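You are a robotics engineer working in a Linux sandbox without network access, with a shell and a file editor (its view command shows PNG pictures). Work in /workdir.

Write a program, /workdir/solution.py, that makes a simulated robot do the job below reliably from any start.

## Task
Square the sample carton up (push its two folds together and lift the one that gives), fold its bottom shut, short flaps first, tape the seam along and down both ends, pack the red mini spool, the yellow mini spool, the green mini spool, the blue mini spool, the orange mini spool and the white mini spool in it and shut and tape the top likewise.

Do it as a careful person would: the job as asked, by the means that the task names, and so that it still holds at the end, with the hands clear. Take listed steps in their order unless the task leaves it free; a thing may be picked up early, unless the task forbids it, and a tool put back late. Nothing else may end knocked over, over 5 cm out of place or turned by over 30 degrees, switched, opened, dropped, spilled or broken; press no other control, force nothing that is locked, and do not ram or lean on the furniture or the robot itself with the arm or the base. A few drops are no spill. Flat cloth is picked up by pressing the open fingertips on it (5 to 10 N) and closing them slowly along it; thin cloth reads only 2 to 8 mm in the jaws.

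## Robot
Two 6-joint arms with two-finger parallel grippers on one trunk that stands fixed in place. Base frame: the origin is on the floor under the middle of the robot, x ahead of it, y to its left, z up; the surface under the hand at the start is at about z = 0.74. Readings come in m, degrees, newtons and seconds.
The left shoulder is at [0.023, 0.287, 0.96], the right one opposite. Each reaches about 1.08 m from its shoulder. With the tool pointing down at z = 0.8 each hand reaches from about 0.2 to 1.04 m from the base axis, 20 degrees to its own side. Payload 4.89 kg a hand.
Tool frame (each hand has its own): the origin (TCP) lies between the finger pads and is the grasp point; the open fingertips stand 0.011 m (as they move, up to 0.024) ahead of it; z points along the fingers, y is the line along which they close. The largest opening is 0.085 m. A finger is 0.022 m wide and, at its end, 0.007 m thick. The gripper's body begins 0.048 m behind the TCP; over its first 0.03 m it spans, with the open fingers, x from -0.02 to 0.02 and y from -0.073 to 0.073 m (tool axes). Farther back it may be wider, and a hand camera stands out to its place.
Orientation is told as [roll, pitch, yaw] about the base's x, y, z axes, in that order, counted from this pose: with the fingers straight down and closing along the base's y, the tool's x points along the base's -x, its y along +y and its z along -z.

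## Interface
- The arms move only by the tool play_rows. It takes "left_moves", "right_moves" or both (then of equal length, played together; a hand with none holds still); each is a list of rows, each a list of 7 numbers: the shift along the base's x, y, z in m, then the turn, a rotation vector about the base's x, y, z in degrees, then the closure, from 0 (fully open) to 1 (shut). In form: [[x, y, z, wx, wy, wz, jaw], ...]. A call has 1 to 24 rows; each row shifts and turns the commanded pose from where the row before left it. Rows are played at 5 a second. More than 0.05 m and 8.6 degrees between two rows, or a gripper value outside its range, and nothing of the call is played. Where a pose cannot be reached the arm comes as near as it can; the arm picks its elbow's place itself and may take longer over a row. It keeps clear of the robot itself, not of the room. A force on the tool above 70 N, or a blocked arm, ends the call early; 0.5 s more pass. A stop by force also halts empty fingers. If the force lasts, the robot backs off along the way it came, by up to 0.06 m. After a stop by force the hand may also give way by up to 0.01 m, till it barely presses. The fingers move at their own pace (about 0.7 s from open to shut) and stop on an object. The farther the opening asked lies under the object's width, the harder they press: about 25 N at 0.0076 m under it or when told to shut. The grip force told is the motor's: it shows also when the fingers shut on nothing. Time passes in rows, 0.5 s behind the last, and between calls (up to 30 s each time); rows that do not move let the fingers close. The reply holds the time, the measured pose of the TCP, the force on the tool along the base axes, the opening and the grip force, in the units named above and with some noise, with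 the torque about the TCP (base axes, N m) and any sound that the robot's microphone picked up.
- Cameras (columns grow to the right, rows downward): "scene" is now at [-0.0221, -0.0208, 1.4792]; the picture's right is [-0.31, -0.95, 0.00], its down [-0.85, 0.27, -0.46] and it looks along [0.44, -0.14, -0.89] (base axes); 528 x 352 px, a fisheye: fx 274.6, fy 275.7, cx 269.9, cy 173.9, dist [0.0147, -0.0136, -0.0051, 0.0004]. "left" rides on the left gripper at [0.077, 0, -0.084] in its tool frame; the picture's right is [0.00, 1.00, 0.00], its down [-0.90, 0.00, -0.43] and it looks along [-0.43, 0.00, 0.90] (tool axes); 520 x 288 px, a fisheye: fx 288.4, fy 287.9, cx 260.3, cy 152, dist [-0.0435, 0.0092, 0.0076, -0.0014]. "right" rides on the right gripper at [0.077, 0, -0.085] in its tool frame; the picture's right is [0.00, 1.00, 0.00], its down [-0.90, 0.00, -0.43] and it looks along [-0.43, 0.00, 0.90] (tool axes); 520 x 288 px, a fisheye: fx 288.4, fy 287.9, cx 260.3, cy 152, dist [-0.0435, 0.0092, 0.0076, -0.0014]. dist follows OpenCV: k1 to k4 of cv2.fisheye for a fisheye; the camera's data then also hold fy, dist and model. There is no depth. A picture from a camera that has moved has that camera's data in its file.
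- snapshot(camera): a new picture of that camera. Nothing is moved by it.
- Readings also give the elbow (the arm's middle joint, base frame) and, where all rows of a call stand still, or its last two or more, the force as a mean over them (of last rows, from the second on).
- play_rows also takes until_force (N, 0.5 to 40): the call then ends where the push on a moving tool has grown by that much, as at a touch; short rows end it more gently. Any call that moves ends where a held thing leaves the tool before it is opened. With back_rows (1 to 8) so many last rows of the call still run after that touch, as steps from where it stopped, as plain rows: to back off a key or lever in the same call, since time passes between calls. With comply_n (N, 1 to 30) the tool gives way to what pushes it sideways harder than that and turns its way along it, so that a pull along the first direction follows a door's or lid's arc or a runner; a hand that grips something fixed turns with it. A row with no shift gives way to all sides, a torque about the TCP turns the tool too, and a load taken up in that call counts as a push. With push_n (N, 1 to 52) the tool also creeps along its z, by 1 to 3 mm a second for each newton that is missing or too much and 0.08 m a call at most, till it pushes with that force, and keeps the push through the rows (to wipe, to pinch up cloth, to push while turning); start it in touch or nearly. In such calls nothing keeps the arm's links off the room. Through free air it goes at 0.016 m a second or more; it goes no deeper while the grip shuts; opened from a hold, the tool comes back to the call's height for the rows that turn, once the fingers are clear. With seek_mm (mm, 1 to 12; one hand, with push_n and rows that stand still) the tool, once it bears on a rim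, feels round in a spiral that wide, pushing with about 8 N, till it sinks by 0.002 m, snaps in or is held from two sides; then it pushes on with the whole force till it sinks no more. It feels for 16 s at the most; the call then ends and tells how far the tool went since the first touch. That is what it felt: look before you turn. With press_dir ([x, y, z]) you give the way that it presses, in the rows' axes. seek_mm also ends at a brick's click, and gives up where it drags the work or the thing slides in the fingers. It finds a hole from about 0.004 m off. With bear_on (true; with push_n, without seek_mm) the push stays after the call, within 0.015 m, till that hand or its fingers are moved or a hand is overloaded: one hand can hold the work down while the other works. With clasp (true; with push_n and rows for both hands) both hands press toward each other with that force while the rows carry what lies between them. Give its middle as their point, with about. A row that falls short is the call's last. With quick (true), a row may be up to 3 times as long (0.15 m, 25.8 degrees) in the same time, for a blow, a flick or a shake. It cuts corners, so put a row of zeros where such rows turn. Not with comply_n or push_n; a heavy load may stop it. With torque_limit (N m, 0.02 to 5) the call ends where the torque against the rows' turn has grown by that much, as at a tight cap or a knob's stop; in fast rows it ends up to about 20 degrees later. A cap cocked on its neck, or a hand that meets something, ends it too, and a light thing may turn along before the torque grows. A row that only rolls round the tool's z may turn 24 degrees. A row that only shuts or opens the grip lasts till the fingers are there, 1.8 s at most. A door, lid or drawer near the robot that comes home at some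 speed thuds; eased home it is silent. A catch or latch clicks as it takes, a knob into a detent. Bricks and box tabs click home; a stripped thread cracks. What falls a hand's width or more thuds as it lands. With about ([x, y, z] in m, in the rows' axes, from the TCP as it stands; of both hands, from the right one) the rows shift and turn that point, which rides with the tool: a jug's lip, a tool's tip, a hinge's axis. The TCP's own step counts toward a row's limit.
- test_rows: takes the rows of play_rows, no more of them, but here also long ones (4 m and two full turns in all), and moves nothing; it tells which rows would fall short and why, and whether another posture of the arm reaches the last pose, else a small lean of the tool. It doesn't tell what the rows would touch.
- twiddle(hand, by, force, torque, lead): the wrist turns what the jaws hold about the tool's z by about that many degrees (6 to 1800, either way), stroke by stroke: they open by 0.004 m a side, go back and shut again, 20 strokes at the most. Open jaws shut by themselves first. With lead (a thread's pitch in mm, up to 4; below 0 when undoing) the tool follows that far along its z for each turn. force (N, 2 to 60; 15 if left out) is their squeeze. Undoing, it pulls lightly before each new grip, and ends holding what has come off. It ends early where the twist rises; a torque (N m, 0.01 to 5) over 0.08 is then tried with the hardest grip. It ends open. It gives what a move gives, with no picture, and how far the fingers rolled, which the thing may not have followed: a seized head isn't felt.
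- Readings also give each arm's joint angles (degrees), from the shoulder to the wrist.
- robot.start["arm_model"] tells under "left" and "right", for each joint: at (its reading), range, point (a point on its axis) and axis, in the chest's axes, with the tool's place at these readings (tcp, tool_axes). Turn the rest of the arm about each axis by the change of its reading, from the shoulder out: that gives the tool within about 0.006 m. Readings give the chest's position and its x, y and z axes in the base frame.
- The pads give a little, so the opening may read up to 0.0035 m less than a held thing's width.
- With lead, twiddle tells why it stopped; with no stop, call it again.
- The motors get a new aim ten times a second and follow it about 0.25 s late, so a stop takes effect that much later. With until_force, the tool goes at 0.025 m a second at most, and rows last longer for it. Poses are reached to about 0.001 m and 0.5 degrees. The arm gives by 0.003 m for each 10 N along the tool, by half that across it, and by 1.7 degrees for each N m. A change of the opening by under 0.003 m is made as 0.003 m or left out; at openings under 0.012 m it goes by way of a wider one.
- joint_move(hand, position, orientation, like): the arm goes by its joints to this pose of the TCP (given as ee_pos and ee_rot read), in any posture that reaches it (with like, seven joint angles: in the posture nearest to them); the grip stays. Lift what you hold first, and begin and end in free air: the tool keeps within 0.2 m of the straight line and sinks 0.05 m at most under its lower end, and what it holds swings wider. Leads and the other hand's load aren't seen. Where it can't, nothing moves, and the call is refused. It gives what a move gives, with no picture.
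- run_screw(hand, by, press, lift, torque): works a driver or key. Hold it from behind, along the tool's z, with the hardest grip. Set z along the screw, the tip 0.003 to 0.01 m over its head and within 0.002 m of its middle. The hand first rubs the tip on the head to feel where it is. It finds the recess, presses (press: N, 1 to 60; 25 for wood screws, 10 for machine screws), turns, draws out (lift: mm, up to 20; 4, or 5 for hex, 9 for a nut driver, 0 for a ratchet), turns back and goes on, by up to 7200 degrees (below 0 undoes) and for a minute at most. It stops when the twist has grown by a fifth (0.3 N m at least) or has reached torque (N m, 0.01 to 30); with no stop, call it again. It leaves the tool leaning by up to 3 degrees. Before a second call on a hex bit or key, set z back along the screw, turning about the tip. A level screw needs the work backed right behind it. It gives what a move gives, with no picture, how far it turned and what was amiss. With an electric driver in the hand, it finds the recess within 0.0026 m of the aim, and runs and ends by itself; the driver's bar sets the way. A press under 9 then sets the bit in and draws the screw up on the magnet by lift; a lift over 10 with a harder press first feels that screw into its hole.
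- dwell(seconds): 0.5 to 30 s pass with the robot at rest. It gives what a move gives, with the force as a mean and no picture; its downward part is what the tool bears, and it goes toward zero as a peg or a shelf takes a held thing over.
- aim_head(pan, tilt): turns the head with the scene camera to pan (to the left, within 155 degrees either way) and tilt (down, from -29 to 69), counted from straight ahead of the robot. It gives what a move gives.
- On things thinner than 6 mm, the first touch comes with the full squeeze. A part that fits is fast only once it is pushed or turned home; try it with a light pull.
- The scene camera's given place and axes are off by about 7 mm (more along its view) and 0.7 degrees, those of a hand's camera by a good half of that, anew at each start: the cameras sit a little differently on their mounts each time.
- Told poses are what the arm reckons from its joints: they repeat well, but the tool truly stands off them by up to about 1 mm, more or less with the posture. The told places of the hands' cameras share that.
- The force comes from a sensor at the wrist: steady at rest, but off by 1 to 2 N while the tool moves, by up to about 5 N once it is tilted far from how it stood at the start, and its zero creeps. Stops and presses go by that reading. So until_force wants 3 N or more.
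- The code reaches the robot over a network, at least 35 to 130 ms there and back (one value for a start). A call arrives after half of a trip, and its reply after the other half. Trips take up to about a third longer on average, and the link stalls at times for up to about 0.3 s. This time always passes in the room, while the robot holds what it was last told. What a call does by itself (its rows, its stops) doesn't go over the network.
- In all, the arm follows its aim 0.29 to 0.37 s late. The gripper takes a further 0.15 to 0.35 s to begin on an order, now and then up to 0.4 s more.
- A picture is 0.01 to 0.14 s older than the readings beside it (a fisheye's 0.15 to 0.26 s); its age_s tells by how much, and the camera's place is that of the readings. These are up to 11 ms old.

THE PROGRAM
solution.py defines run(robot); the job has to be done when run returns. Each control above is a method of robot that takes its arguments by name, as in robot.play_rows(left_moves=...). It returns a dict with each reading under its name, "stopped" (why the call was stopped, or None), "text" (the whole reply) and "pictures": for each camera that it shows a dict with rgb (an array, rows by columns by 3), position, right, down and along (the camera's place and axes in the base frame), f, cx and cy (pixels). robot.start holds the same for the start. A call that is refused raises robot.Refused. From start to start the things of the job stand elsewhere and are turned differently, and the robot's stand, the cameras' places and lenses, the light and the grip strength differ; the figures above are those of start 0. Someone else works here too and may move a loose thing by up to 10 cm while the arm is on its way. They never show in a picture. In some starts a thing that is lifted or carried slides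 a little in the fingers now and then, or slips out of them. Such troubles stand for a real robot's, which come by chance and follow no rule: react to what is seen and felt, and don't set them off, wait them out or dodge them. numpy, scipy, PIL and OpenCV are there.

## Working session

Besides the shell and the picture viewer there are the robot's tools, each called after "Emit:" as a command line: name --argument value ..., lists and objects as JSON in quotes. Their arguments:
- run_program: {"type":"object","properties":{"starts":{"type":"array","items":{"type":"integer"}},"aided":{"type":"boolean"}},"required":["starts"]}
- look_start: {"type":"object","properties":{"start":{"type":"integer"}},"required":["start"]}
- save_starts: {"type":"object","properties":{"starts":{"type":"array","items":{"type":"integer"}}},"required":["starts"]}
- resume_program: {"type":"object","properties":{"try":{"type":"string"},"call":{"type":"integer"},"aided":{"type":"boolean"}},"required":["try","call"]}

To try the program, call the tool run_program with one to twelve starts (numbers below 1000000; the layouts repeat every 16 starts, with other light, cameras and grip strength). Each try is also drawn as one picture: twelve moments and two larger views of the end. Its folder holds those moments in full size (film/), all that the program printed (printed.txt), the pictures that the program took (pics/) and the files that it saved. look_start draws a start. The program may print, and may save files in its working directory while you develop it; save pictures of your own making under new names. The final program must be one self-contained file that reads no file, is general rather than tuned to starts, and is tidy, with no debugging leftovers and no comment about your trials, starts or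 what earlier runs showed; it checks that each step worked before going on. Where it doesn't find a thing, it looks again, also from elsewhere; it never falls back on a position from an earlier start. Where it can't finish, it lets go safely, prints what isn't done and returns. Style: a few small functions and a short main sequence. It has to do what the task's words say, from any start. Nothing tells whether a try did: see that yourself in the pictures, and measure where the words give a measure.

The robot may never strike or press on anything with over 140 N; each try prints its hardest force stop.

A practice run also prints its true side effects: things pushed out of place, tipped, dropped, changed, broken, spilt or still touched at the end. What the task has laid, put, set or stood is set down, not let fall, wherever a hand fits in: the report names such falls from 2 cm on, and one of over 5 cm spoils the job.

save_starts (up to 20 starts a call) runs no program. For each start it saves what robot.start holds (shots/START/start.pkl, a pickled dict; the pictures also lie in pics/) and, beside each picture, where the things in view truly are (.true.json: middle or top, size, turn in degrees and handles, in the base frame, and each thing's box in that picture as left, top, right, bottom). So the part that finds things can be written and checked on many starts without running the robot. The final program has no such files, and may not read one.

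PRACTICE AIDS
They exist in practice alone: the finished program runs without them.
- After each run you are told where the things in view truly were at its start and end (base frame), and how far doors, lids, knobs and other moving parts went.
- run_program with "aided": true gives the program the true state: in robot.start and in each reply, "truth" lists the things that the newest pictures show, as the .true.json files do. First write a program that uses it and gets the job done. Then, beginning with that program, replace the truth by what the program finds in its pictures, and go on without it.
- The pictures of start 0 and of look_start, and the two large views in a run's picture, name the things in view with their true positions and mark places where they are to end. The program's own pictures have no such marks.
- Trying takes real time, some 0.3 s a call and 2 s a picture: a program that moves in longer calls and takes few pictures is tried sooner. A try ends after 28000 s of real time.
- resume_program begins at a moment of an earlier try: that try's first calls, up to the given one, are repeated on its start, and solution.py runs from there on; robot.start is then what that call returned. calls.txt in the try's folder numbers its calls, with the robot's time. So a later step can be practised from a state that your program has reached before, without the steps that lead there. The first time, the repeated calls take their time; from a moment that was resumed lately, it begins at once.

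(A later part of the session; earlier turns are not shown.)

```bash
cd /workdir && cat src/10_base.py
```

```text
"""Squares a flat carton, folds and tapes its bottom, packs six spools and tapes the top."""
import re
from collections import namedtuple
from functools import partial

import cv2
import numpy as np
from scipy.optimize import linear_sum_assignment
from scipy.spatial.transform import Rotation

X, Y, Z = np.eye(3)
HANDS = ("left", "right")
DOWN = np.diag([-1.0, 1.0, -1.0])     # tool axes with the fingers straight down
OPEN = 0.085
TABLE = 0.74
CRUISE = 1.08                         # height at which the hands clear everything on the table

# The carton: inside half length and half width, flap length, card thickness, and the heights
# of the long and the short flaps' creases over the middle of the walls.
LENGTH, WIDTH, FLAP, CARD = 0.12, 0.085, 0.085, 0.0036
LONG_CREASE, SHORT_CREASE = 0.051, 0.047
LID = LONG_CREASE + CARD / 2          # a shut end, from the middle of the walls
RIM = LONG_CREASE + FLAP              # an open end
HEADING = 55.0                        # with the seam turned so, the arms don't cross when taping

SPOOL_RADIUS, SPOOL_HEIGHT = 0.027, 0.038
# The spools in the order of packing, with the logarithms of red over green and green over blue.
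COLOURS = {"red": (0.63, 0.05), "yellow": (0.07, 0.53), "green": (-0.42, 0.33),
           "blue": (-0.18, -0.36), "orange": (0.31, 0.33), "white": (0.0, 0.0)}


class Trouble(Exception):
    """A step did not work."""


# ---------------------------------------------------------------- geometry

def vec(*parts):
    return np.array(parts, float)


def unit(v):
    return v / np.linalg.norm(v, axis=-1, keepdims=True)


def turn(axis, degrees):
    return Rotation.from_rotvec(np.radians(degrees) * axis).as_matrix()


def turn_between(start, end):
    """Rotation vector, in degrees, that takes one orientation to another."""
    return np.degrees(Rotation.from_matrix(end @ start.T).as_rotvec())


class Pose(namedtuple("Pose", "p R opening", defaults=(None,))):
    """A place and axes: those of a thing, or of a tool together with its jaws' opening."""

    def at(self, point):
        """Points given in this frame, in the base frame."""
        return self.p + np.asarray(point, float) @ self.R.T

    def local(self, point):
        return (np.asarray(point, float) - self.p) @ self.R

    def carry(self, pose):
        """A pose given in this frame, in the base frame."""
        return Pose(self.at(pose.p), self.R @ pose.R, pose.opening)

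    def relate(self, pose):
        """A pose given in the base frame, in this frame."""
        return Pose(self.local(pose.p), self.R.T @ pose.R, pose.opening)

    def shift(self, by):
        return self._replace(p=self.p + by)

    def spin(self, degrees):
        return self._replace(R=turn(Z, degrees) @ self.R)

    def height(self, z):
        return self.shift(Z * (z - self.p[2]))

    def jaws(self, opening):
        return self._replace(opening=opening)

    @property
    def heading(self):
        return np.degrees(np.arctan2(self.R[1, 0], self.R[0, 0]))


def level(place, z, heading=0.0):
    return Pose(vec(place[0], place[1], z), turn(Z, heading))


def apart(places, start, end=None):
    """Distances, seen from above, from a place or from the stretch between two places."""
    offsets = (places - start)[..., :2]
    if end is not None:
        way = (end - start)[:2]
        offsets = offsets - np.clip(offsets @ way / (way @ way + 1e-9), 0, 1)[..., None] * way
    return np.linalg.norm(offsets, axis=-1)


def tip_reach(opening):
    """How far the fingertips stand ahead of the TCP."""
    return np.interp(opening, [0, 0.03, 0.045, 0.06, 0.075, OPEN],
                     [0.0235, 0.023, 0.0213, 0.0187, 0.0143, 0.0105])


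def tip_at(point, R, opening, x=0.0, y=0.0):
    """The tool pose that puts the spot (x, y) of the fingertips' plane at a point."""
    return Pose(point - R @ vec(x, y, tip_reach(opening)), R, opening)


def tip_on(point, normal, R, opening, finger=0):
    """The tool pose that rests both fingertips, or finger +1 or -1, on a face."""
    slope = np.abs(normal @ R)
    half = 0.00325 if finger else opening / 2 + 0.0065
    return tip_at(point + normal * (0.011 * slope[0] + half * slope[1]), R, opening,
                  y=finger * (opening / 2 + 0.00325))


# ---------------------------------------------------------------- the arms

MIRROR = {"left": np.diag([1.0, -1.0, 1.0]), "right": np.eye(3)}
SHOULDER = vec(0.06, -0.42, 0.96)     # of the right arm; the left one is its mirror image
UPPER_ARM, FOREARM, WRIST_OFFSET, WRIST, HAND = 0.425, 0.392, 0.134, 0.1, 0.242
JOINT_RANGE = vec([-165, -90, 18, -60, 12, -170], [165, 107, 159, 267, 165, 170])


def joints_for(hand, pose):
    """Joint angles that reach a pose with the elbow up, or None."""
    mirror = MIRROR[hand]
    R = mirror @ pose.R @ mirror
    wrist = mirror @ pose.p - R[:, 2] * HAND - SHOULDER
    radius = np.hypot(*wrist[:2])
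    if radius <= WRIST_OFFSET:
        return None
    q1 = np.degrees(np.arctan2(wrist[1], wrist[0]) - np.arcsin(WRIST_OFFSET / radius))
    along = R[:, 2] @ turn(Z, q1)
    q5 = np.degrees(np.arccos(np.clip(along[1], -1, 1)))
    pitch = np.degrees(np.arctan2(-along[0], -along[2]))
    out, _, up = wrist @ turn(Z, q1) - turn(Y, pitch)[:, 0] * WRIST
    bend = (out ** 2 + up ** 2 - UPPER_ARM ** 2 - FOREARM ** 2) / (2 * UPPER_ARM * FOREARM)
    if abs(bend) > 1:
        return None
    q3 = np.degrees(np.arccos(bend))
    q2 = np.degrees(np.arctan2(out, up)
                    - np.arctan2(FOREARM * np.sqrt(1 - bend ** 2), UPPER_ARM + FOREARM * bend))
    q = vec(q1, q2, q3, (q2 + q3 - pitch + 76) % 360 - 76, q5, 0)
    roll = tool_axes("right", q).T @ R
    q[5] = np.degrees(np.arctan2(roll[1, 0], roll[0, 0]))
    return q


def tool_axes(hand, q):
    R = turn(Z, q[0]) @ turn(Y, q[1] + q[2] - q[3]) @ turn(X, 90 - q[4]) @ DOWN @ turn(Z, q[5])
    return MIRROR[hand] @ R @ MIRROR[hand]


def forearm_end(hand, pose):
    q = joints_for(hand, pose)
    arm = (turn(Y, q[1]) * UPPER_ARM + turn(Y, q[1] + q[2]) * FOREARM) @ Z
    return MIRROR[hand] @ (SHOULDER + turn(Z, q[0]) @ arm)


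def reaches(hand, *poses):
    """Whether the arm reaches these poses with some room left in every joint."""
    return all(q is not None and np.all(q > JOINT_RANGE[0]) and np.all(q < JOINT_RANGE[1])
               for q in (joints_for(hand, pose) for pose in poses))


def within_reach(hand, pose):
    """The pose, drawn toward the shoulder as far as the arm's length asks."""
    inward = unit((MIRROR[hand] @ SHOULDER - pose.p) * vec(1, 1, 0))
    for drawn in np.arange(0, 0.3, 0.005):
        q = joints_for(hand, pose.shift(inward * drawn))
        if q is not None and q[2] > JOINT_RANGE[0, 2]:
            return pose.shift(inward * drawn)
    return pose


def blend(start, end, part):
    R = Rotation.from_rotvec(np.radians(turn_between(start.R, end.R)) * part).as_matrix()
    return Pose(start.p + (end.p - start.p) * part, R @ start.R, end.opening)


def rows_needed(start, end, step, spin):
    return max(1, int(np.ceil(max(np.linalg.norm(end.p - start.p) / step,
                                  np.linalg.norm(turn_between(start.R, end.R)) / spin))))


def subdivide(start, stations, step, spin):
    """Fills in rows between stations; each is a dict with a pose for either hand."""
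    rows = []
    for end in stations:
        count = max(rows_needed(start[h], end[h], step, spin) for h in HANDS)
        rows += [{h: blend(start[h], end[h], (k + 1) / count) for h in HANDS} for k in range(count)]
        start = end
    return rows


# What a hand carries: the tool's pose where it took it, and its corners in the tool's frame.
Load = namedtuple("Load", "hand taken_at corners", defaults=([0 * Z],))


class Arms:
    """Moves both hands through absolute poses and keeps the latest readings."""

    def __init__(self, robot):
        self.robot = robot
        self.reply = robot.start
        self.told = {h: self.measured(h) for h in HANDS}    # the robot's own commanded poses
        self.goal = dict(self.told)                         # where the hands are meant to be
        self.sounds = ""
        self.held = None                                    # a Load
        self.on_lid = False                                 # only the left hand keeps the flaps shut

    def measured(self, hand):
        R = Rotation.from_euler("xyz", self.reply[hand + "_ee_rot"], degrees=True).as_matrix()
        return Pose(vec(*self.reply[hand + "_ee_pos"]), R @ DOWN, self.reply[hand + "_opening"])

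    def force(self, hand):
        return vec(*self.reply[hand + "_ft_force"])

    def picture(self, camera):
        return self.robot.snapshot(camera=camera)["pictures"][camera]

    def go(self, left=None, right=None, step=0.04, spin=8.0):
        """Moves along a pose or a list of poses for each hand; a hand with none holds its own."""
        paths = {h: [path] if isinstance(path, Pose) else path
                 for h, path in zip(HANDS, (left, right)) if path is not None}
        stations = [{**self.goal, **dict(zip(paths, poses))} for poses in zip(*paths.values())]
        rows = subdivide(self.goal, stations, step, spin)
        while rows:
            rows = subdivide(self.told, rows[:1], 0.049, 8.5) + rows[1:]
            rows = rows[self.play(rows[:24]):]
        self.goal = stations[-1]

    def play(self, rows):
        """Plays one call and returns how many of its rows are done."""
        moves = {h + "_moves": [[*(b[h].p - a[h].p).tolist(), *turn_between(a[h].R, b[h].R).tolist(),
                                 float(np.clip(1 - b[h].opening / OPEN, 0, 1))]
                                for a, b in zip([self.told] + rows, rows)] for h in HANDS}
        self.reply = self.robot.play_rows(**moves)
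        self.sounds += " ".join(re.findall(r"heard:(.*)", self.reply["text"]))
        why = self.reply["stopped"] or "".join(re.findall(r".*out of reach.*", self.reply["text"]))
        if not why:
            self.told = rows[-1]
            return len(rows)
        row = re.search(r"row (\d+)", why)
        done = min(int(row[1]), len(rows)) - 1 if row else len(rows) - 1
        self.told = {h: self.measured(h).jaws(rows[done][h].opening) for h in HANDS}
        self.goal = dict(self.told)
        if "held thing left" not in why:
            raise Trouble(why)
        self.check_hold()                 # that is also told when two fingers just stop touching the card
        return done

    def wait(self, seconds):
        self.reply = self.robot.dwell(seconds=seconds)

    def shift(self, hand, by, step=0.04):
        self.go(**{hand: self.goal[hand].shift(by)}, step=step)

    def grip(self, hand, opening):
        """Moves the jaws and returns the opening that they reach."""
        self.go(**{hand: self.goal[hand].jaws(opening)})
        return self.measured(hand).opening

    def rebase(self, *hands):
        """Counts further moves from where hands in free air truly are."""
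        poses = {h: self.measured(h).jaws(self.goal[h].opening) for h in hands}
        self.told, self.goal = {**self.told, **poses}, {**self.goal, **poses}

    def travel(self, over=CRUISE, **ends):
        """Goes up, across and down to poses in free air, turning the way that the joints allow."""
        def raised(hand, pose):
            corners = self.held.corners if self.held and self.held.hand == hand else [0 * Z]
            return pose.shift(Z * max(0, over - pose.at(corners)[:, 2].min()))

        legs = {}
        for hand, end in ends.items():
            self.rebase(hand)
            first = np.delete(vec(*self.reply[hand + "_joint angles"]), 2)
            last = joints_for(hand, end)
            if last is None:
                raise Trouble(f"the {hand} hand cannot reach {end.p.round(2)}")
            legs[hand] = raised(hand, self.goal[hand]), raised(hand, end), first, last
        count = 1 + int(max(max(np.abs(last - first).max() / 7, np.linalg.norm(b.p - a.p) / 0.04)
                            for a, b, first, last in legs.values()))
        paths = {}
        for hand, (a, b, first, last) in legs.items():
            across = [Pose(a.p + (b.p - a.p) * t, tool_axes(hand, first + (last - first) * t), b.opening)
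                      for t in np.arange(1, count) / count]
            paths[hand] = [within_reach(hand, raised(hand, pose)) for pose in (a, *across, b)] + [ends[hand]]
        self.go(**paths, spin=8.4)

    def stay_near(self, **ends):
        """Travels with those hands that aren't about there already."""
        ends = {h: end for h, end in ends.items() if rows_needed(self.goal[h], end, 0.03, 6) > 1}
        if ends:
            self.travel(**ends)

    def park(self, *hands):
        self.stay_near(**{h: Pose(MIRROR[h] @ vec(0.5, -0.45, CRUISE), DOWN, OPEN) for h in hands})

    def check_hold(self):
        hand = self.held and self.held.hand
        if hand and self.measured(hand).opening < self.goal[hand].opening + 0.002:
            self.held = None
            raise Trouble(f"the {hand} hand lost what it carried")

    def release(self, hand, opening):
        self.check_hold()
        self.held = None
        self.grip(hand, opening)

    def set_down(self, hand, pose, over):
        """Carries the held thing to a pose, opens the jaws as that tells, and rises."""
        holding = pose.jaws(self.goal[hand].opening)
        self.travel(**{hand: holding.shift(Z * 0.05)}, over=over)
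        self.rebase(hand)
        self.go(**{hand: holding}, step=0.007)
        self.release(hand, pose.opening)
        self.shift(hand, Z * 0.07)

    def press(self, hand, direction, newtons, limit, unloaded=None):
        """Advances in small steps until the hand pushes so hard; returns how far it went."""
        unloaded = self.force(hand) if unloaded is None else unloaded
        gone = 0.0
        while (unloaded - self.force(hand)) @ direction < newtons:
            if gone >= limit:
                raise Trouble(f"the {hand} hand found nothing to press on")
            self.shift(hand, direction * 0.003)
            gone += 0.003
        return gone
```

```bash
cd /workdir && cat src/20_vision.py
```

```text
# ---------------------------------------------------------------- fitting outlines to pictures

class View:
    """A picture whose colours, as logarithms, can be read along rays; NaN where it shows nothing."""

    def __init__(self, picture):
        self.camera = Pose(vec(*picture["position"]),
                           vec(picture["right"], picture["down"], picture["along"]).T)
        self.focus, self.middle = vec(picture["f"], picture["fy"]), vec(picture["cx"], picture["cy"])
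        self.lens = [*picture["dist"][::-1], 1]
        self.image = np.log(cv2.GaussianBlur(np.float32(picture["rgb"]), (0, 0), 0.7) + 30)

    def hide(self, polygons):
        cv2.fillPoly(self.image, list(np.int32(polygons)), (np.nan,) * 3)

    def pixels(self, rays):
        aside = np.hypot(rays[..., 0], rays[..., 1]) + 1e-9
        angle = np.minimum(np.arctan2(aside, rays[..., 2]), 1.4)
        scale = angle * np.polyval(self.lens, angle ** 2) / aside
        return np.float32(rays[..., :2] * scale[..., None] * self.focus + self.middle)

    def read(self, rays):
        return cv2.remap(self.image, self.pixels(rays), None, cv2.INTER_LINEAR, borderValue=(np.nan,) * 3)

    def colours(self, points):
        return self.read(self.camera.local(points)[None])[0]


# An outline is an array of samples. Each has a point, the way out of the thing, a direction
# along which it must be seen more than along that way, and weights for the change of colour.
DARK, BROWN, RED, PALE = vec(1, 1, 1), vec(-9, 12, 0), vec(-6, 6, 0), vec(6, 0, -6)


def line(start, end, outward, weights, count, seen=9 * Z):
    return vec(*[(start + (end - start) * t, outward, seen, weights)
                 for t in (np.arange(count) + 0.5) / count])


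def circle(count):
    return vec(*[turn(Z, a) @ X for a in np.arange(count) * 360 / count])


def ring(middle, radius, weights, count):
    return vec(*[(middle + out * radius, out, 9 * Z, weights) for out in circle(count)])


def polygon(corners, weights, pitch):
    """The edges of a level face whose corners run anticlockwise."""
    return np.concatenate([line(a, b, unit(np.cross(b - a, Z)), weights, round(np.linalg.norm(b - a) / pitch))
                           for a, b in zip(corners, np.roll(corners, -1, axis=0))])


def block(middle, half, weights, pitch, axes=np.eye(3)):
    """The twelve edges of a block; only those on its silhouette count in a view."""
    faces = unit(np.linalg.inv(axes).T)
    edges = []
    for i, j, k in ((0, 1, 2), (1, 2, 0), (2, 0, 1)):
        for a, b in ((1, 1), (1, -1), (-1, 1), (-1, -1)):
            centre = middle + a * half[j] * axes[j] + b * half[k] * axes[k]
            outward, seen = a * faces[j] + b * faces[k], a * faces[j] - b * faces[k]
            edges.append(line(centre - half[i] * axes[i], centre + half[i] * axes[i], unit(outward), weights,
                              round(2 * half[i] / pitch) or 1, seen / np.linalg.norm(outward)))
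    return np.concatenate(edges)


def match(views, outline, places, axes, reach):
    """Scores poses by the changes of colour between both sides of the outline, so far from it."""
    points, outward, seen, weights = outline.transpose(1, 0, 2)
    total, count, wanted = np.zeros((3, len(places)))
    for view in views:
        for part in np.array_split(np.arange(len(places)), 1 + len(places) // 2000):
            rays = points - np.einsum("pi,pij->pj", view.camera.p - places[part], axes[part])[:, None]
            shown = np.abs((rays * outward).sum(-1)) < np.abs((rays * seen).sum(-1))
            into = axes[part].transpose(0, 2, 1) @ view.camera.R
            change = view.read((rays + outward * reach) @ into) - view.read((rays - outward * reach) @ into)
            change = np.where(shown, (change * weights).sum(-1), np.nan)
            total[part] += np.nansum(change / (1 + np.abs(change)), axis=1)
            count[part] += np.isfinite(change).sum(axis=1)
            wanted[part] = shown.sum(axis=1)
    return total / np.maximum(count, 0.7 * wanted + 1)


def lattice(counts):
    ticks = [np.arange(-n, n + 1) for n in np.ceil(counts)]
    return np.stack(np.meshgrid(*ticks), axis=-1).reshape(-1, len(ticks))


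def fit(views, outline, pose, spans, step, reach=0.002):
    """The best pose of an outline and its score, searched from coarse to fine.

    spans are the three shifts and three turns, in the given pose's axes, that are searched."""
    size = np.linalg.norm(outline[:, 0, :2], axis=1).max()
    units = np.repeat([1, np.degrees(1 / size)], 3)
    cells = lattice(spans / units / step)
    while True:
        moves = cells * units * step
        places = pose.at(moves[:, :3])
        axes = pose.R @ Rotation.from_rotvec(np.radians(moves[:, 3:])).as_matrix()
        scores = match(views, outline, places, axes, max(step, reach))
        best = np.argsort(-scores)[:60]
        if step < reach / 4:
            return Pose(places[best[0]], axes[best[0]]), scores[best[0]]
        cells = np.unique((2 * cells[best, None] + lattice(np.sign(spans))).reshape(-1, 6), axis=0)
        step /= 2


def best_fit(view, guesses, spans, step, reach=0.002):
    """The pose, score and name of the best of several guesses, each a name, an outline and a pose."""
    return max(((*fit([view], outline, pose, spans, step, reach), name) for name, outline, pose in guesses),
               key=lambda found: found[1])


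# ---------------------------------------------------------------- the things' outlines

def pad_outline(side):
    corners = vec([-0.0096, 0.0425, -0.011], [-0.0096, 0.0425, 0.009], [0.0096, 0.0425, 0.009],
                  [0.0096, 0.05, 0.009], [0.0096, 0.05, 0.004]) * (1, side, 1)
    outward = unit(vec([-1, -side, 0], [0, -side, 1], [1, 0, 1], [1, side, 0]))
    return np.concatenate([line(a, b, out, DARK, count)
                           for a, b, out, count in zip(corners, corners[1:], outward, (6, 8, 6, 3))])


PADS = np.concatenate([pad_outline(1), pad_outline(-1)])
FINGER_IN_PICTURE = vec((0, 288), (0, 235), (80, 215), (105, 175), (150, 175), (172, 225), (155, 288))
TABLE_CORNER = np.concatenate([line(0 * X, -1.2 * Y, -X, vec(-3, 1, 0), 30),
                               line(0 * X, 0.5 * X, Y, vec(-3, 1, 0), 15)])

# A spool, from the middle of its top; its black flange looks white where a lamp glares on it.
SPOOL_SHELL = np.concatenate([ring(0 * Z, SPOOL_RADIUS, DARK, 12), vec(*[
    (out * SPOOL_RADIUS - Z * SPOOL_HEIGHT, unit(out - Z), unit(out + Z), DARK) for out in circle(10)])])
SPOOL_LOOKS = (np.concatenate([SPOOL_SHELL, ring(0 * Z, 0.0225, -DARK, 10), ring(0 * Z, 0.0135, DARK, 10)]),
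               np.concatenate([SPOOL_SHELL, ring(0 * Z, 0.006, DARK, 10)]))

# The gun's frame has its origin in the handle, x toward the roller and z up as the gun lies.
GUN_HEIGHT, HUB, HUB_RADIUS = 0.029, vec(0.13, 0.027, 0.0265), 0.0367
ROLLER, ROLLER_RADIUS = vec(0.235, -0.032, 0), 0.012
GUN = np.concatenate([ring(HUB, HUB_RADIUS, RED, 24), block(X * 0.0075, (0.0675, 0.011, 0.016), RED, 0.012)])
GUN_PLATE = vec(*[(x, y, 0.03) for x, y in ((0.06, -0.048), (0.187, -0.048), (0.246, 0.023),
                                            (0.232, 0.035), (0.19, 0.015), (0.06, 0.009))])
GUN_OVERTURNED = np.concatenate([ring(vec(0.13, -0.029, 0.021), 0.053, -PALE, 24)[14:23],
                                 block(Z * -0.003, (0.058, 0.011, 0.016), RED, 0.014),
                                 polygon(GUN_PLATE, PALE, 0.016)])
HUB_RING = np.concatenate([ring(0 * Z, HUB_RADIUS + offset, weights, 20)
                           for offset, weights in ((0, RED), (0.0007, DARK), (-0.0007, -DARK))])


class Form:
    """A shape that the carton takes: the height of its frame over the table, and its outlines."""

    def __init__(self, height, *outlines):
        self.height, self.outlines = height, outlines
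        self.low, self.high = outlines[0][:, 0].min(axis=0), outlines[0][:, 0].max(axis=0)


def tube_form(angle):
    """The lying carton, opened by an angle; the frame is under the middle of the lowest wall."""
    rising = turn(X, 90 - angle) @ Z
    card = CARD * rising[2]
    return Form(0.0, block(Z * CARD + rising * WIDTH, (RIM, LENGTH + card, WIDTH + card), BROWN, 0.02,
                           vec(X, Y, rising)))


def box_form(low, high, skews=(0,)):
    middle, half = (vec(*low) + high) / 2, (high - vec(*low)) / 2
    return Form(-low[2], *[block(middle, half, BROWN, 0.02, vec(turn(Z, skew) @ X, Y, Z)) for skew in skews])


TUBES = {tube_form(angle): angle for angle in (2, 14, 26, 38, 50, 60, 69, 77, 84, 90, 96)}
FLAT = next(iter(TUBES))
OPEN_ENDED, UPTURNED, UPRIGHT, SHUT = (
    box_form((-WIDTH - CARD, -LENGTH - CARD, -below), (WIDTH + CARD, LENGTH + CARD, above), skews)
    for below, above, *skews in ((RIM, RIM, 0, -8, -4, 4, 8), (RIM, LID, 0), (LID, RIM, 0), (LID, LID, 0)))
ON_END = box_form((-RIM, -WIDTH - CARD, -LENGTH - CARD), (LID, WIDTH + CARD, LENGTH + CARD))


# ---------------------------------------------------------------- finding the things

class Scene:
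    """Looks for the things and keeps where they were last seen."""

    def __init__(self, arms):
        self.arms = arms
        self.camera_errors = {"scene": 0 * X}
        self.table = self.form = self.carton = self.carton_view = self.floor = self.gun = None
        self.work = self.packing = self.gun_home = self.gun_rest = None     # chosen by look_round
        self.expected = []                # what may have become of the carton since it was seen
        self.spools, self.packed = {}, []
        self.slots = [vec(across, along, 0) for along in (-0.067, 0.067, 0.0) for across in (-0.035, 0.035)]

    def view(self, camera, picture=None, tool=None):
        view = View(picture or self.arms.picture(camera))
        error = self.camera_errors[camera]
        if camera in HANDS:
            error = (tool or self.arms.measured(camera)).R @ error
            view.hide([FINGER_IN_PICTURE, FINGER_IN_PICTURE * (-1, 1) + (view.image.shape[1], 0)])
        view.camera = view.camera.shift(-error)
        return view

    def look_at(self, hand, target, distance, heading=0.0, leans=range(0, 60, 5)):
        """A view from a hand that looks down at a place, as steeply as the arm reaches."""
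        back = vec(0.077, 0, -0.084) + vec(-0.36, 0, 0.93) * distance
        axes = [turn(Z, heading) @ turn(Y, -lean) @ DOWN for lean in leans]
        poses = [Pose(target - R @ back, R, OPEN) for R in axes]
        self.arms.stay_near(**{hand: next((pose for pose in poses if reaches(hand, pose)), poses[-1])})
        return self.view(hand)

    def calibrate(self, hand, shots):
        """Tells from the fingertips in its pictures how far a hand's camera sits off its told place."""
        views = [View(picture) for picture, _ in shots]
        for view, (_, tool) in zip(views, shots):
            view.camera = tool.relate(view.camera)
        pads, score = fit(views, PADS, level((0, 0), 0), (0.014, 0.014, 0.018, 0, 0, 0), 0.002, 0.0007)
        self.camera_errors[hand] = pads.p * (score > 0.4)

    def survey(self, aside=0.0, hands=HANDS):
        """Views of the whole table from either hand."""
        shots = {hand: [] for hand in hands}
        for x, y in ((0.52, 0.02), (0.63, 0.2), (0.74, 0.1)):
            places = {"left": vec(x - aside, y + aside, 1.1), "right": vec(x - aside, -0.4 - y - aside, 1.1)}
            self.arms.travel(**{hand: Pose(places[hand], DOWN, OPEN) for hand in hands})
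            for hand in hands:
                shots[hand].append((self.arms.picture(hand), self.arms.measured(hand)))
        for hand in set(hands) - set(self.camera_errors):
            self.calibrate(hand, shots[hand])
        return {hand: [self.view(hand, *shot) for shot in shots[hand]] for hand in hands}

    def find_everything(self):
        for aside in (0.0, 0.06, 0.12):
            left, right = self.survey(aside).values()
            self.table, table_score = fit(left[:2] + right[:1], TABLE_CORNER, level((0.57, 0.33), TABLE),
                                          (0.2, 0.25, 0, 0, 0, 10), 0.025)
            self.carton, carton_score = fit([left[0], right[0], right[2]], FLAT.outlines[0],
                                            self.table.carry(level((0.24, -0.52), 0)),
                                            (0.16, 0.25, 0, 0, 0, 60), 0.016)
            self.gun, gun_score = fit(right, GUN, self.table.carry(level((0.17, -0.92), GUN_HEIGHT)),
                                      (0.18, 0.25, 0, 0, 0, 70), 0.012)
            self.form = FLAT
            self.find_spools(left)
            if min(table_score, carton_score, gun_score) > 0.27 and len(self.spools) == len(COLOURS):
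                return
        raise Trouble("not all things were found")

    def find_spools(self, views):
        """Notes, by their colours, the spools that stand on the table."""
        places = self.table.at(vec(0.27, -0.45, SPOOL_HEIGHT) + lattice((87, 147, 0)) * 0.003)
        places = places[self.carton_gap(places - Z * SPOOL_HEIGHT) > 0.015]
        axes = np.broadcast_to(np.eye(3), (len(places), 3, 3))
        scores = np.max([match(views, look, places, axes, 0.0025) for look in SPOOL_LOOKS], axis=0)
        wanted, found = [colour for colour in COLOURS if colour not in self.packed], []
        while len(found) < len(wanted) and scores.max() > 0.25:
            found.append(places[scores.argmax()])
            scores[apart(places, found[-1]) < 0.05] = 0
        misfit = np.zeros((len(wanted), len(found)))
        for column, place in enumerate(found):
            colours = np.concatenate([view.colours(place + circle(12) * 0.018) for view in views])
            tint = np.nanmedian(-np.diff(colours), axis=0)
            misfit[:, column] = [np.sum((tint - COLOURS[colour]) ** 2) for colour in wanted]
        self.spools = {wanted[row]: found[column] for row, column in zip(*linear_sum_assignment(misfit))}

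    def spool(self, colour):
        """Where a spool stands; it is searched for if that isn't known."""
        for aside in (0.0, -0.1, 0.08):
            if colour not in self.spools:
                self.arms.park("right")
                self.find_spools(self.survey(aside, ("left",))["left"])
        if colour not in self.spools:
            raise Trouble(f"the {colour} spool was not found")
        return self.spools[colour]

    def spool_under(self, hand, place):
        """Where a spool stands that is expected under a hand, or None."""
        guesses = [(None, look, level(place, place[2])) for look in SPOOL_LOOKS]
        spool, score, _ = best_fit(self.view(hand), guesses, (0.025, 0.025, 0, 0, 0, 0), 0.002, 0.0015)
        return spool.p if score > 0.3 else None

    def expect(self, form, place):
        self.expected.append((form, place.height(TABLE + form.height)))

    def find_carton(self):
        """Tells which of its last seen and its expected forms the carton has, and where it is."""
        forms = TUBES if self.form in TUBES else [self.form]
        guesses = [(form, self.carton) for form in forms] + self.expected
        likely, place = guesses[-1]
        top = max(form.height + form.high[2] for form, _ in guesses)
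        heading, lean = (place.heading, 25) if likely in TUBES else (0, 0)
        if self.arms.on_lid:
            heading, lean, guesses = 90, 15, guesses[-1:]
        else:
            self.arms.park("left")
        guesses = [(form, outline, pose) for form, pose in guesses for outline in form.outlines]
        for distance, aside, span, spin in ((0.4, 0, 0.12, 20), (0.5, -35, 0.22, 60), (0.5, 25, 0.22, 60)):
            self.carton_view = self.look_at("right", place.height(TABLE + top / 2).p, distance + top / 3,
                                            heading + aside, range(lean, 60, 5))
            pose, score, form = best_fit(self.carton_view, guesses, (span, span, 0, 0, 0, spin), 0.014)
            if score > 0.3:
                self.form, self.carton, self.expected = form, pose, []
                return form
        raise Trouble("the carton was not found")

    def new_in_carton(self):
        """The cells of the open carton's floor that a spool has come to cover since the last call."""
        cells = lattice((25, 36, 0)) * 0.003
        now = self.carton_view.colours(self.carton.at(cells + Z * (0.03 - LID))).reshape(73, 51, 3)
        before, self.floor = now if self.floor is None else self.floor, now
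        now = now - np.nanmedian(now - before, axis=(0, 1))
        change = np.maximum(now - cv2.dilate(before, None), cv2.erode(before, None) - now).max(axis=-1)
        cells = cells[change.ravel() > 0.15]
        log('    new cells', len(cells))
        return cells if len(cells) > 200 else None

    def check_tape(self):
        """Looks from both ends whether the seam and the end walls are yellower than the card beside."""
        spots = vec(*[(0, along, LID) for along in np.linspace(-0.112, 0.112, 17)],
                    *[(0, end * (LENGTH + CARD), LID - down) for end in (-1, 1) for down in (0.02, 0.03, 0.04)])
        taped = np.zeros(len(spots), bool)
        for hand, end, heading, lean in (("right", -1, 90, 35), ("left", 1, -20, 35),
                                         ("right", -1, 105, 15), ("left", 1, -55, 20)):
            view = self.look_at(hand, self.carton.at((0, end * 0.07, 0.03)), 0.33, heading, range(lean, 60, 5))
            tints = vec(*[view.colours(self.carton.at(spots + X * across)) @ (1, 0, -1)
                          for across in (-0.01, 0.01, -0.045, 0.045)])
            facing = (spots[:, 2] == LID) | (spots[:, 1] * end > 0)
            log('    tape', hand, (tints[:2].mean(axis=0) - tints[2:].mean(axis=0))[facing][-3:].round(2), (100*(tints[:2].mean(axis=0) - tints[2:].mean(axis=0))[:17]).round())
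            taped |= facing & (tints[:2].mean(axis=0) - tints[2:].mean(axis=0) > 0.07)
            self.arms.park(hand)
            if taped.all():
                return
        raise Trouble("the tape does not cover the seam and both ends")

    @property
    def clear_height(self):
        """The height of a TCP that carries a spool over the carton and all else that it works with."""
        return TABLE + max(self.form.height + self.form.high[2], SPOOL_HEIGHT) + 0.055

    def carton_gap(self, points):
        local = self.carton.local(points)
        return np.maximum(self.form.low - local, local - self.form.high).max(axis=-1)

    def gun_under_hand(self, expected):
        gun, score = fit([self.view("right")], GUN, expected, (0.1, 0.1, 0, 0, 0, 20), 0.008)
        return gun if score > 0.45 else None

    def find_gun(self):
        """Searches the table for the gun, from afar and then closely; also tells if it is overturned."""
        for spot, heading in (((0.2, -0.9), 0), ((0.45, -0.8), 0), ((0.35, -0.5), 60)):
            place = level(self.table.at((*spot, 0)), TABLE + GUN_HEIGHT)
            for distance, spans, least in ((0.55, (0.28, 0.4), 0.24), (0.42, (0.18, 0.18), 0.33)):
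                view = self.look_at("right", place.p, distance, heading)
                gun, score, overturned = best_fit(view, [(False, GUN, place), (True, GUN_OVERTURNED, place)],
                                                  (*spans, 0, 0, 0, 180), 0.014)
                place = place._replace(p=gun.at(X * 0.06))
                if score < least:
                    break
            else:
                return gun, overturned
        raise Trouble("the gun was not found")

    def gun_in_hand(self, grasp):
        """The tool's pose in the gun's frame, which was about the given one."""
        tool = self.arms.measured("right").jaws(0)
        hub = tool.carry(grasp.relate(Pose(HUB, np.eye(3))))
        seen, score = fit([self.view("right")], HUB_RING, hub, (0.024, 0.002, 0.02, 0, 12, 0), 0.002, 0.0007)
        if score < 0.4:
            raise Trouble("the gun does not sit well in the hand")
        grasp = seen.relate(tool).shift(HUB)
        return grasp.shift(-Y * grasp.p[1])
```

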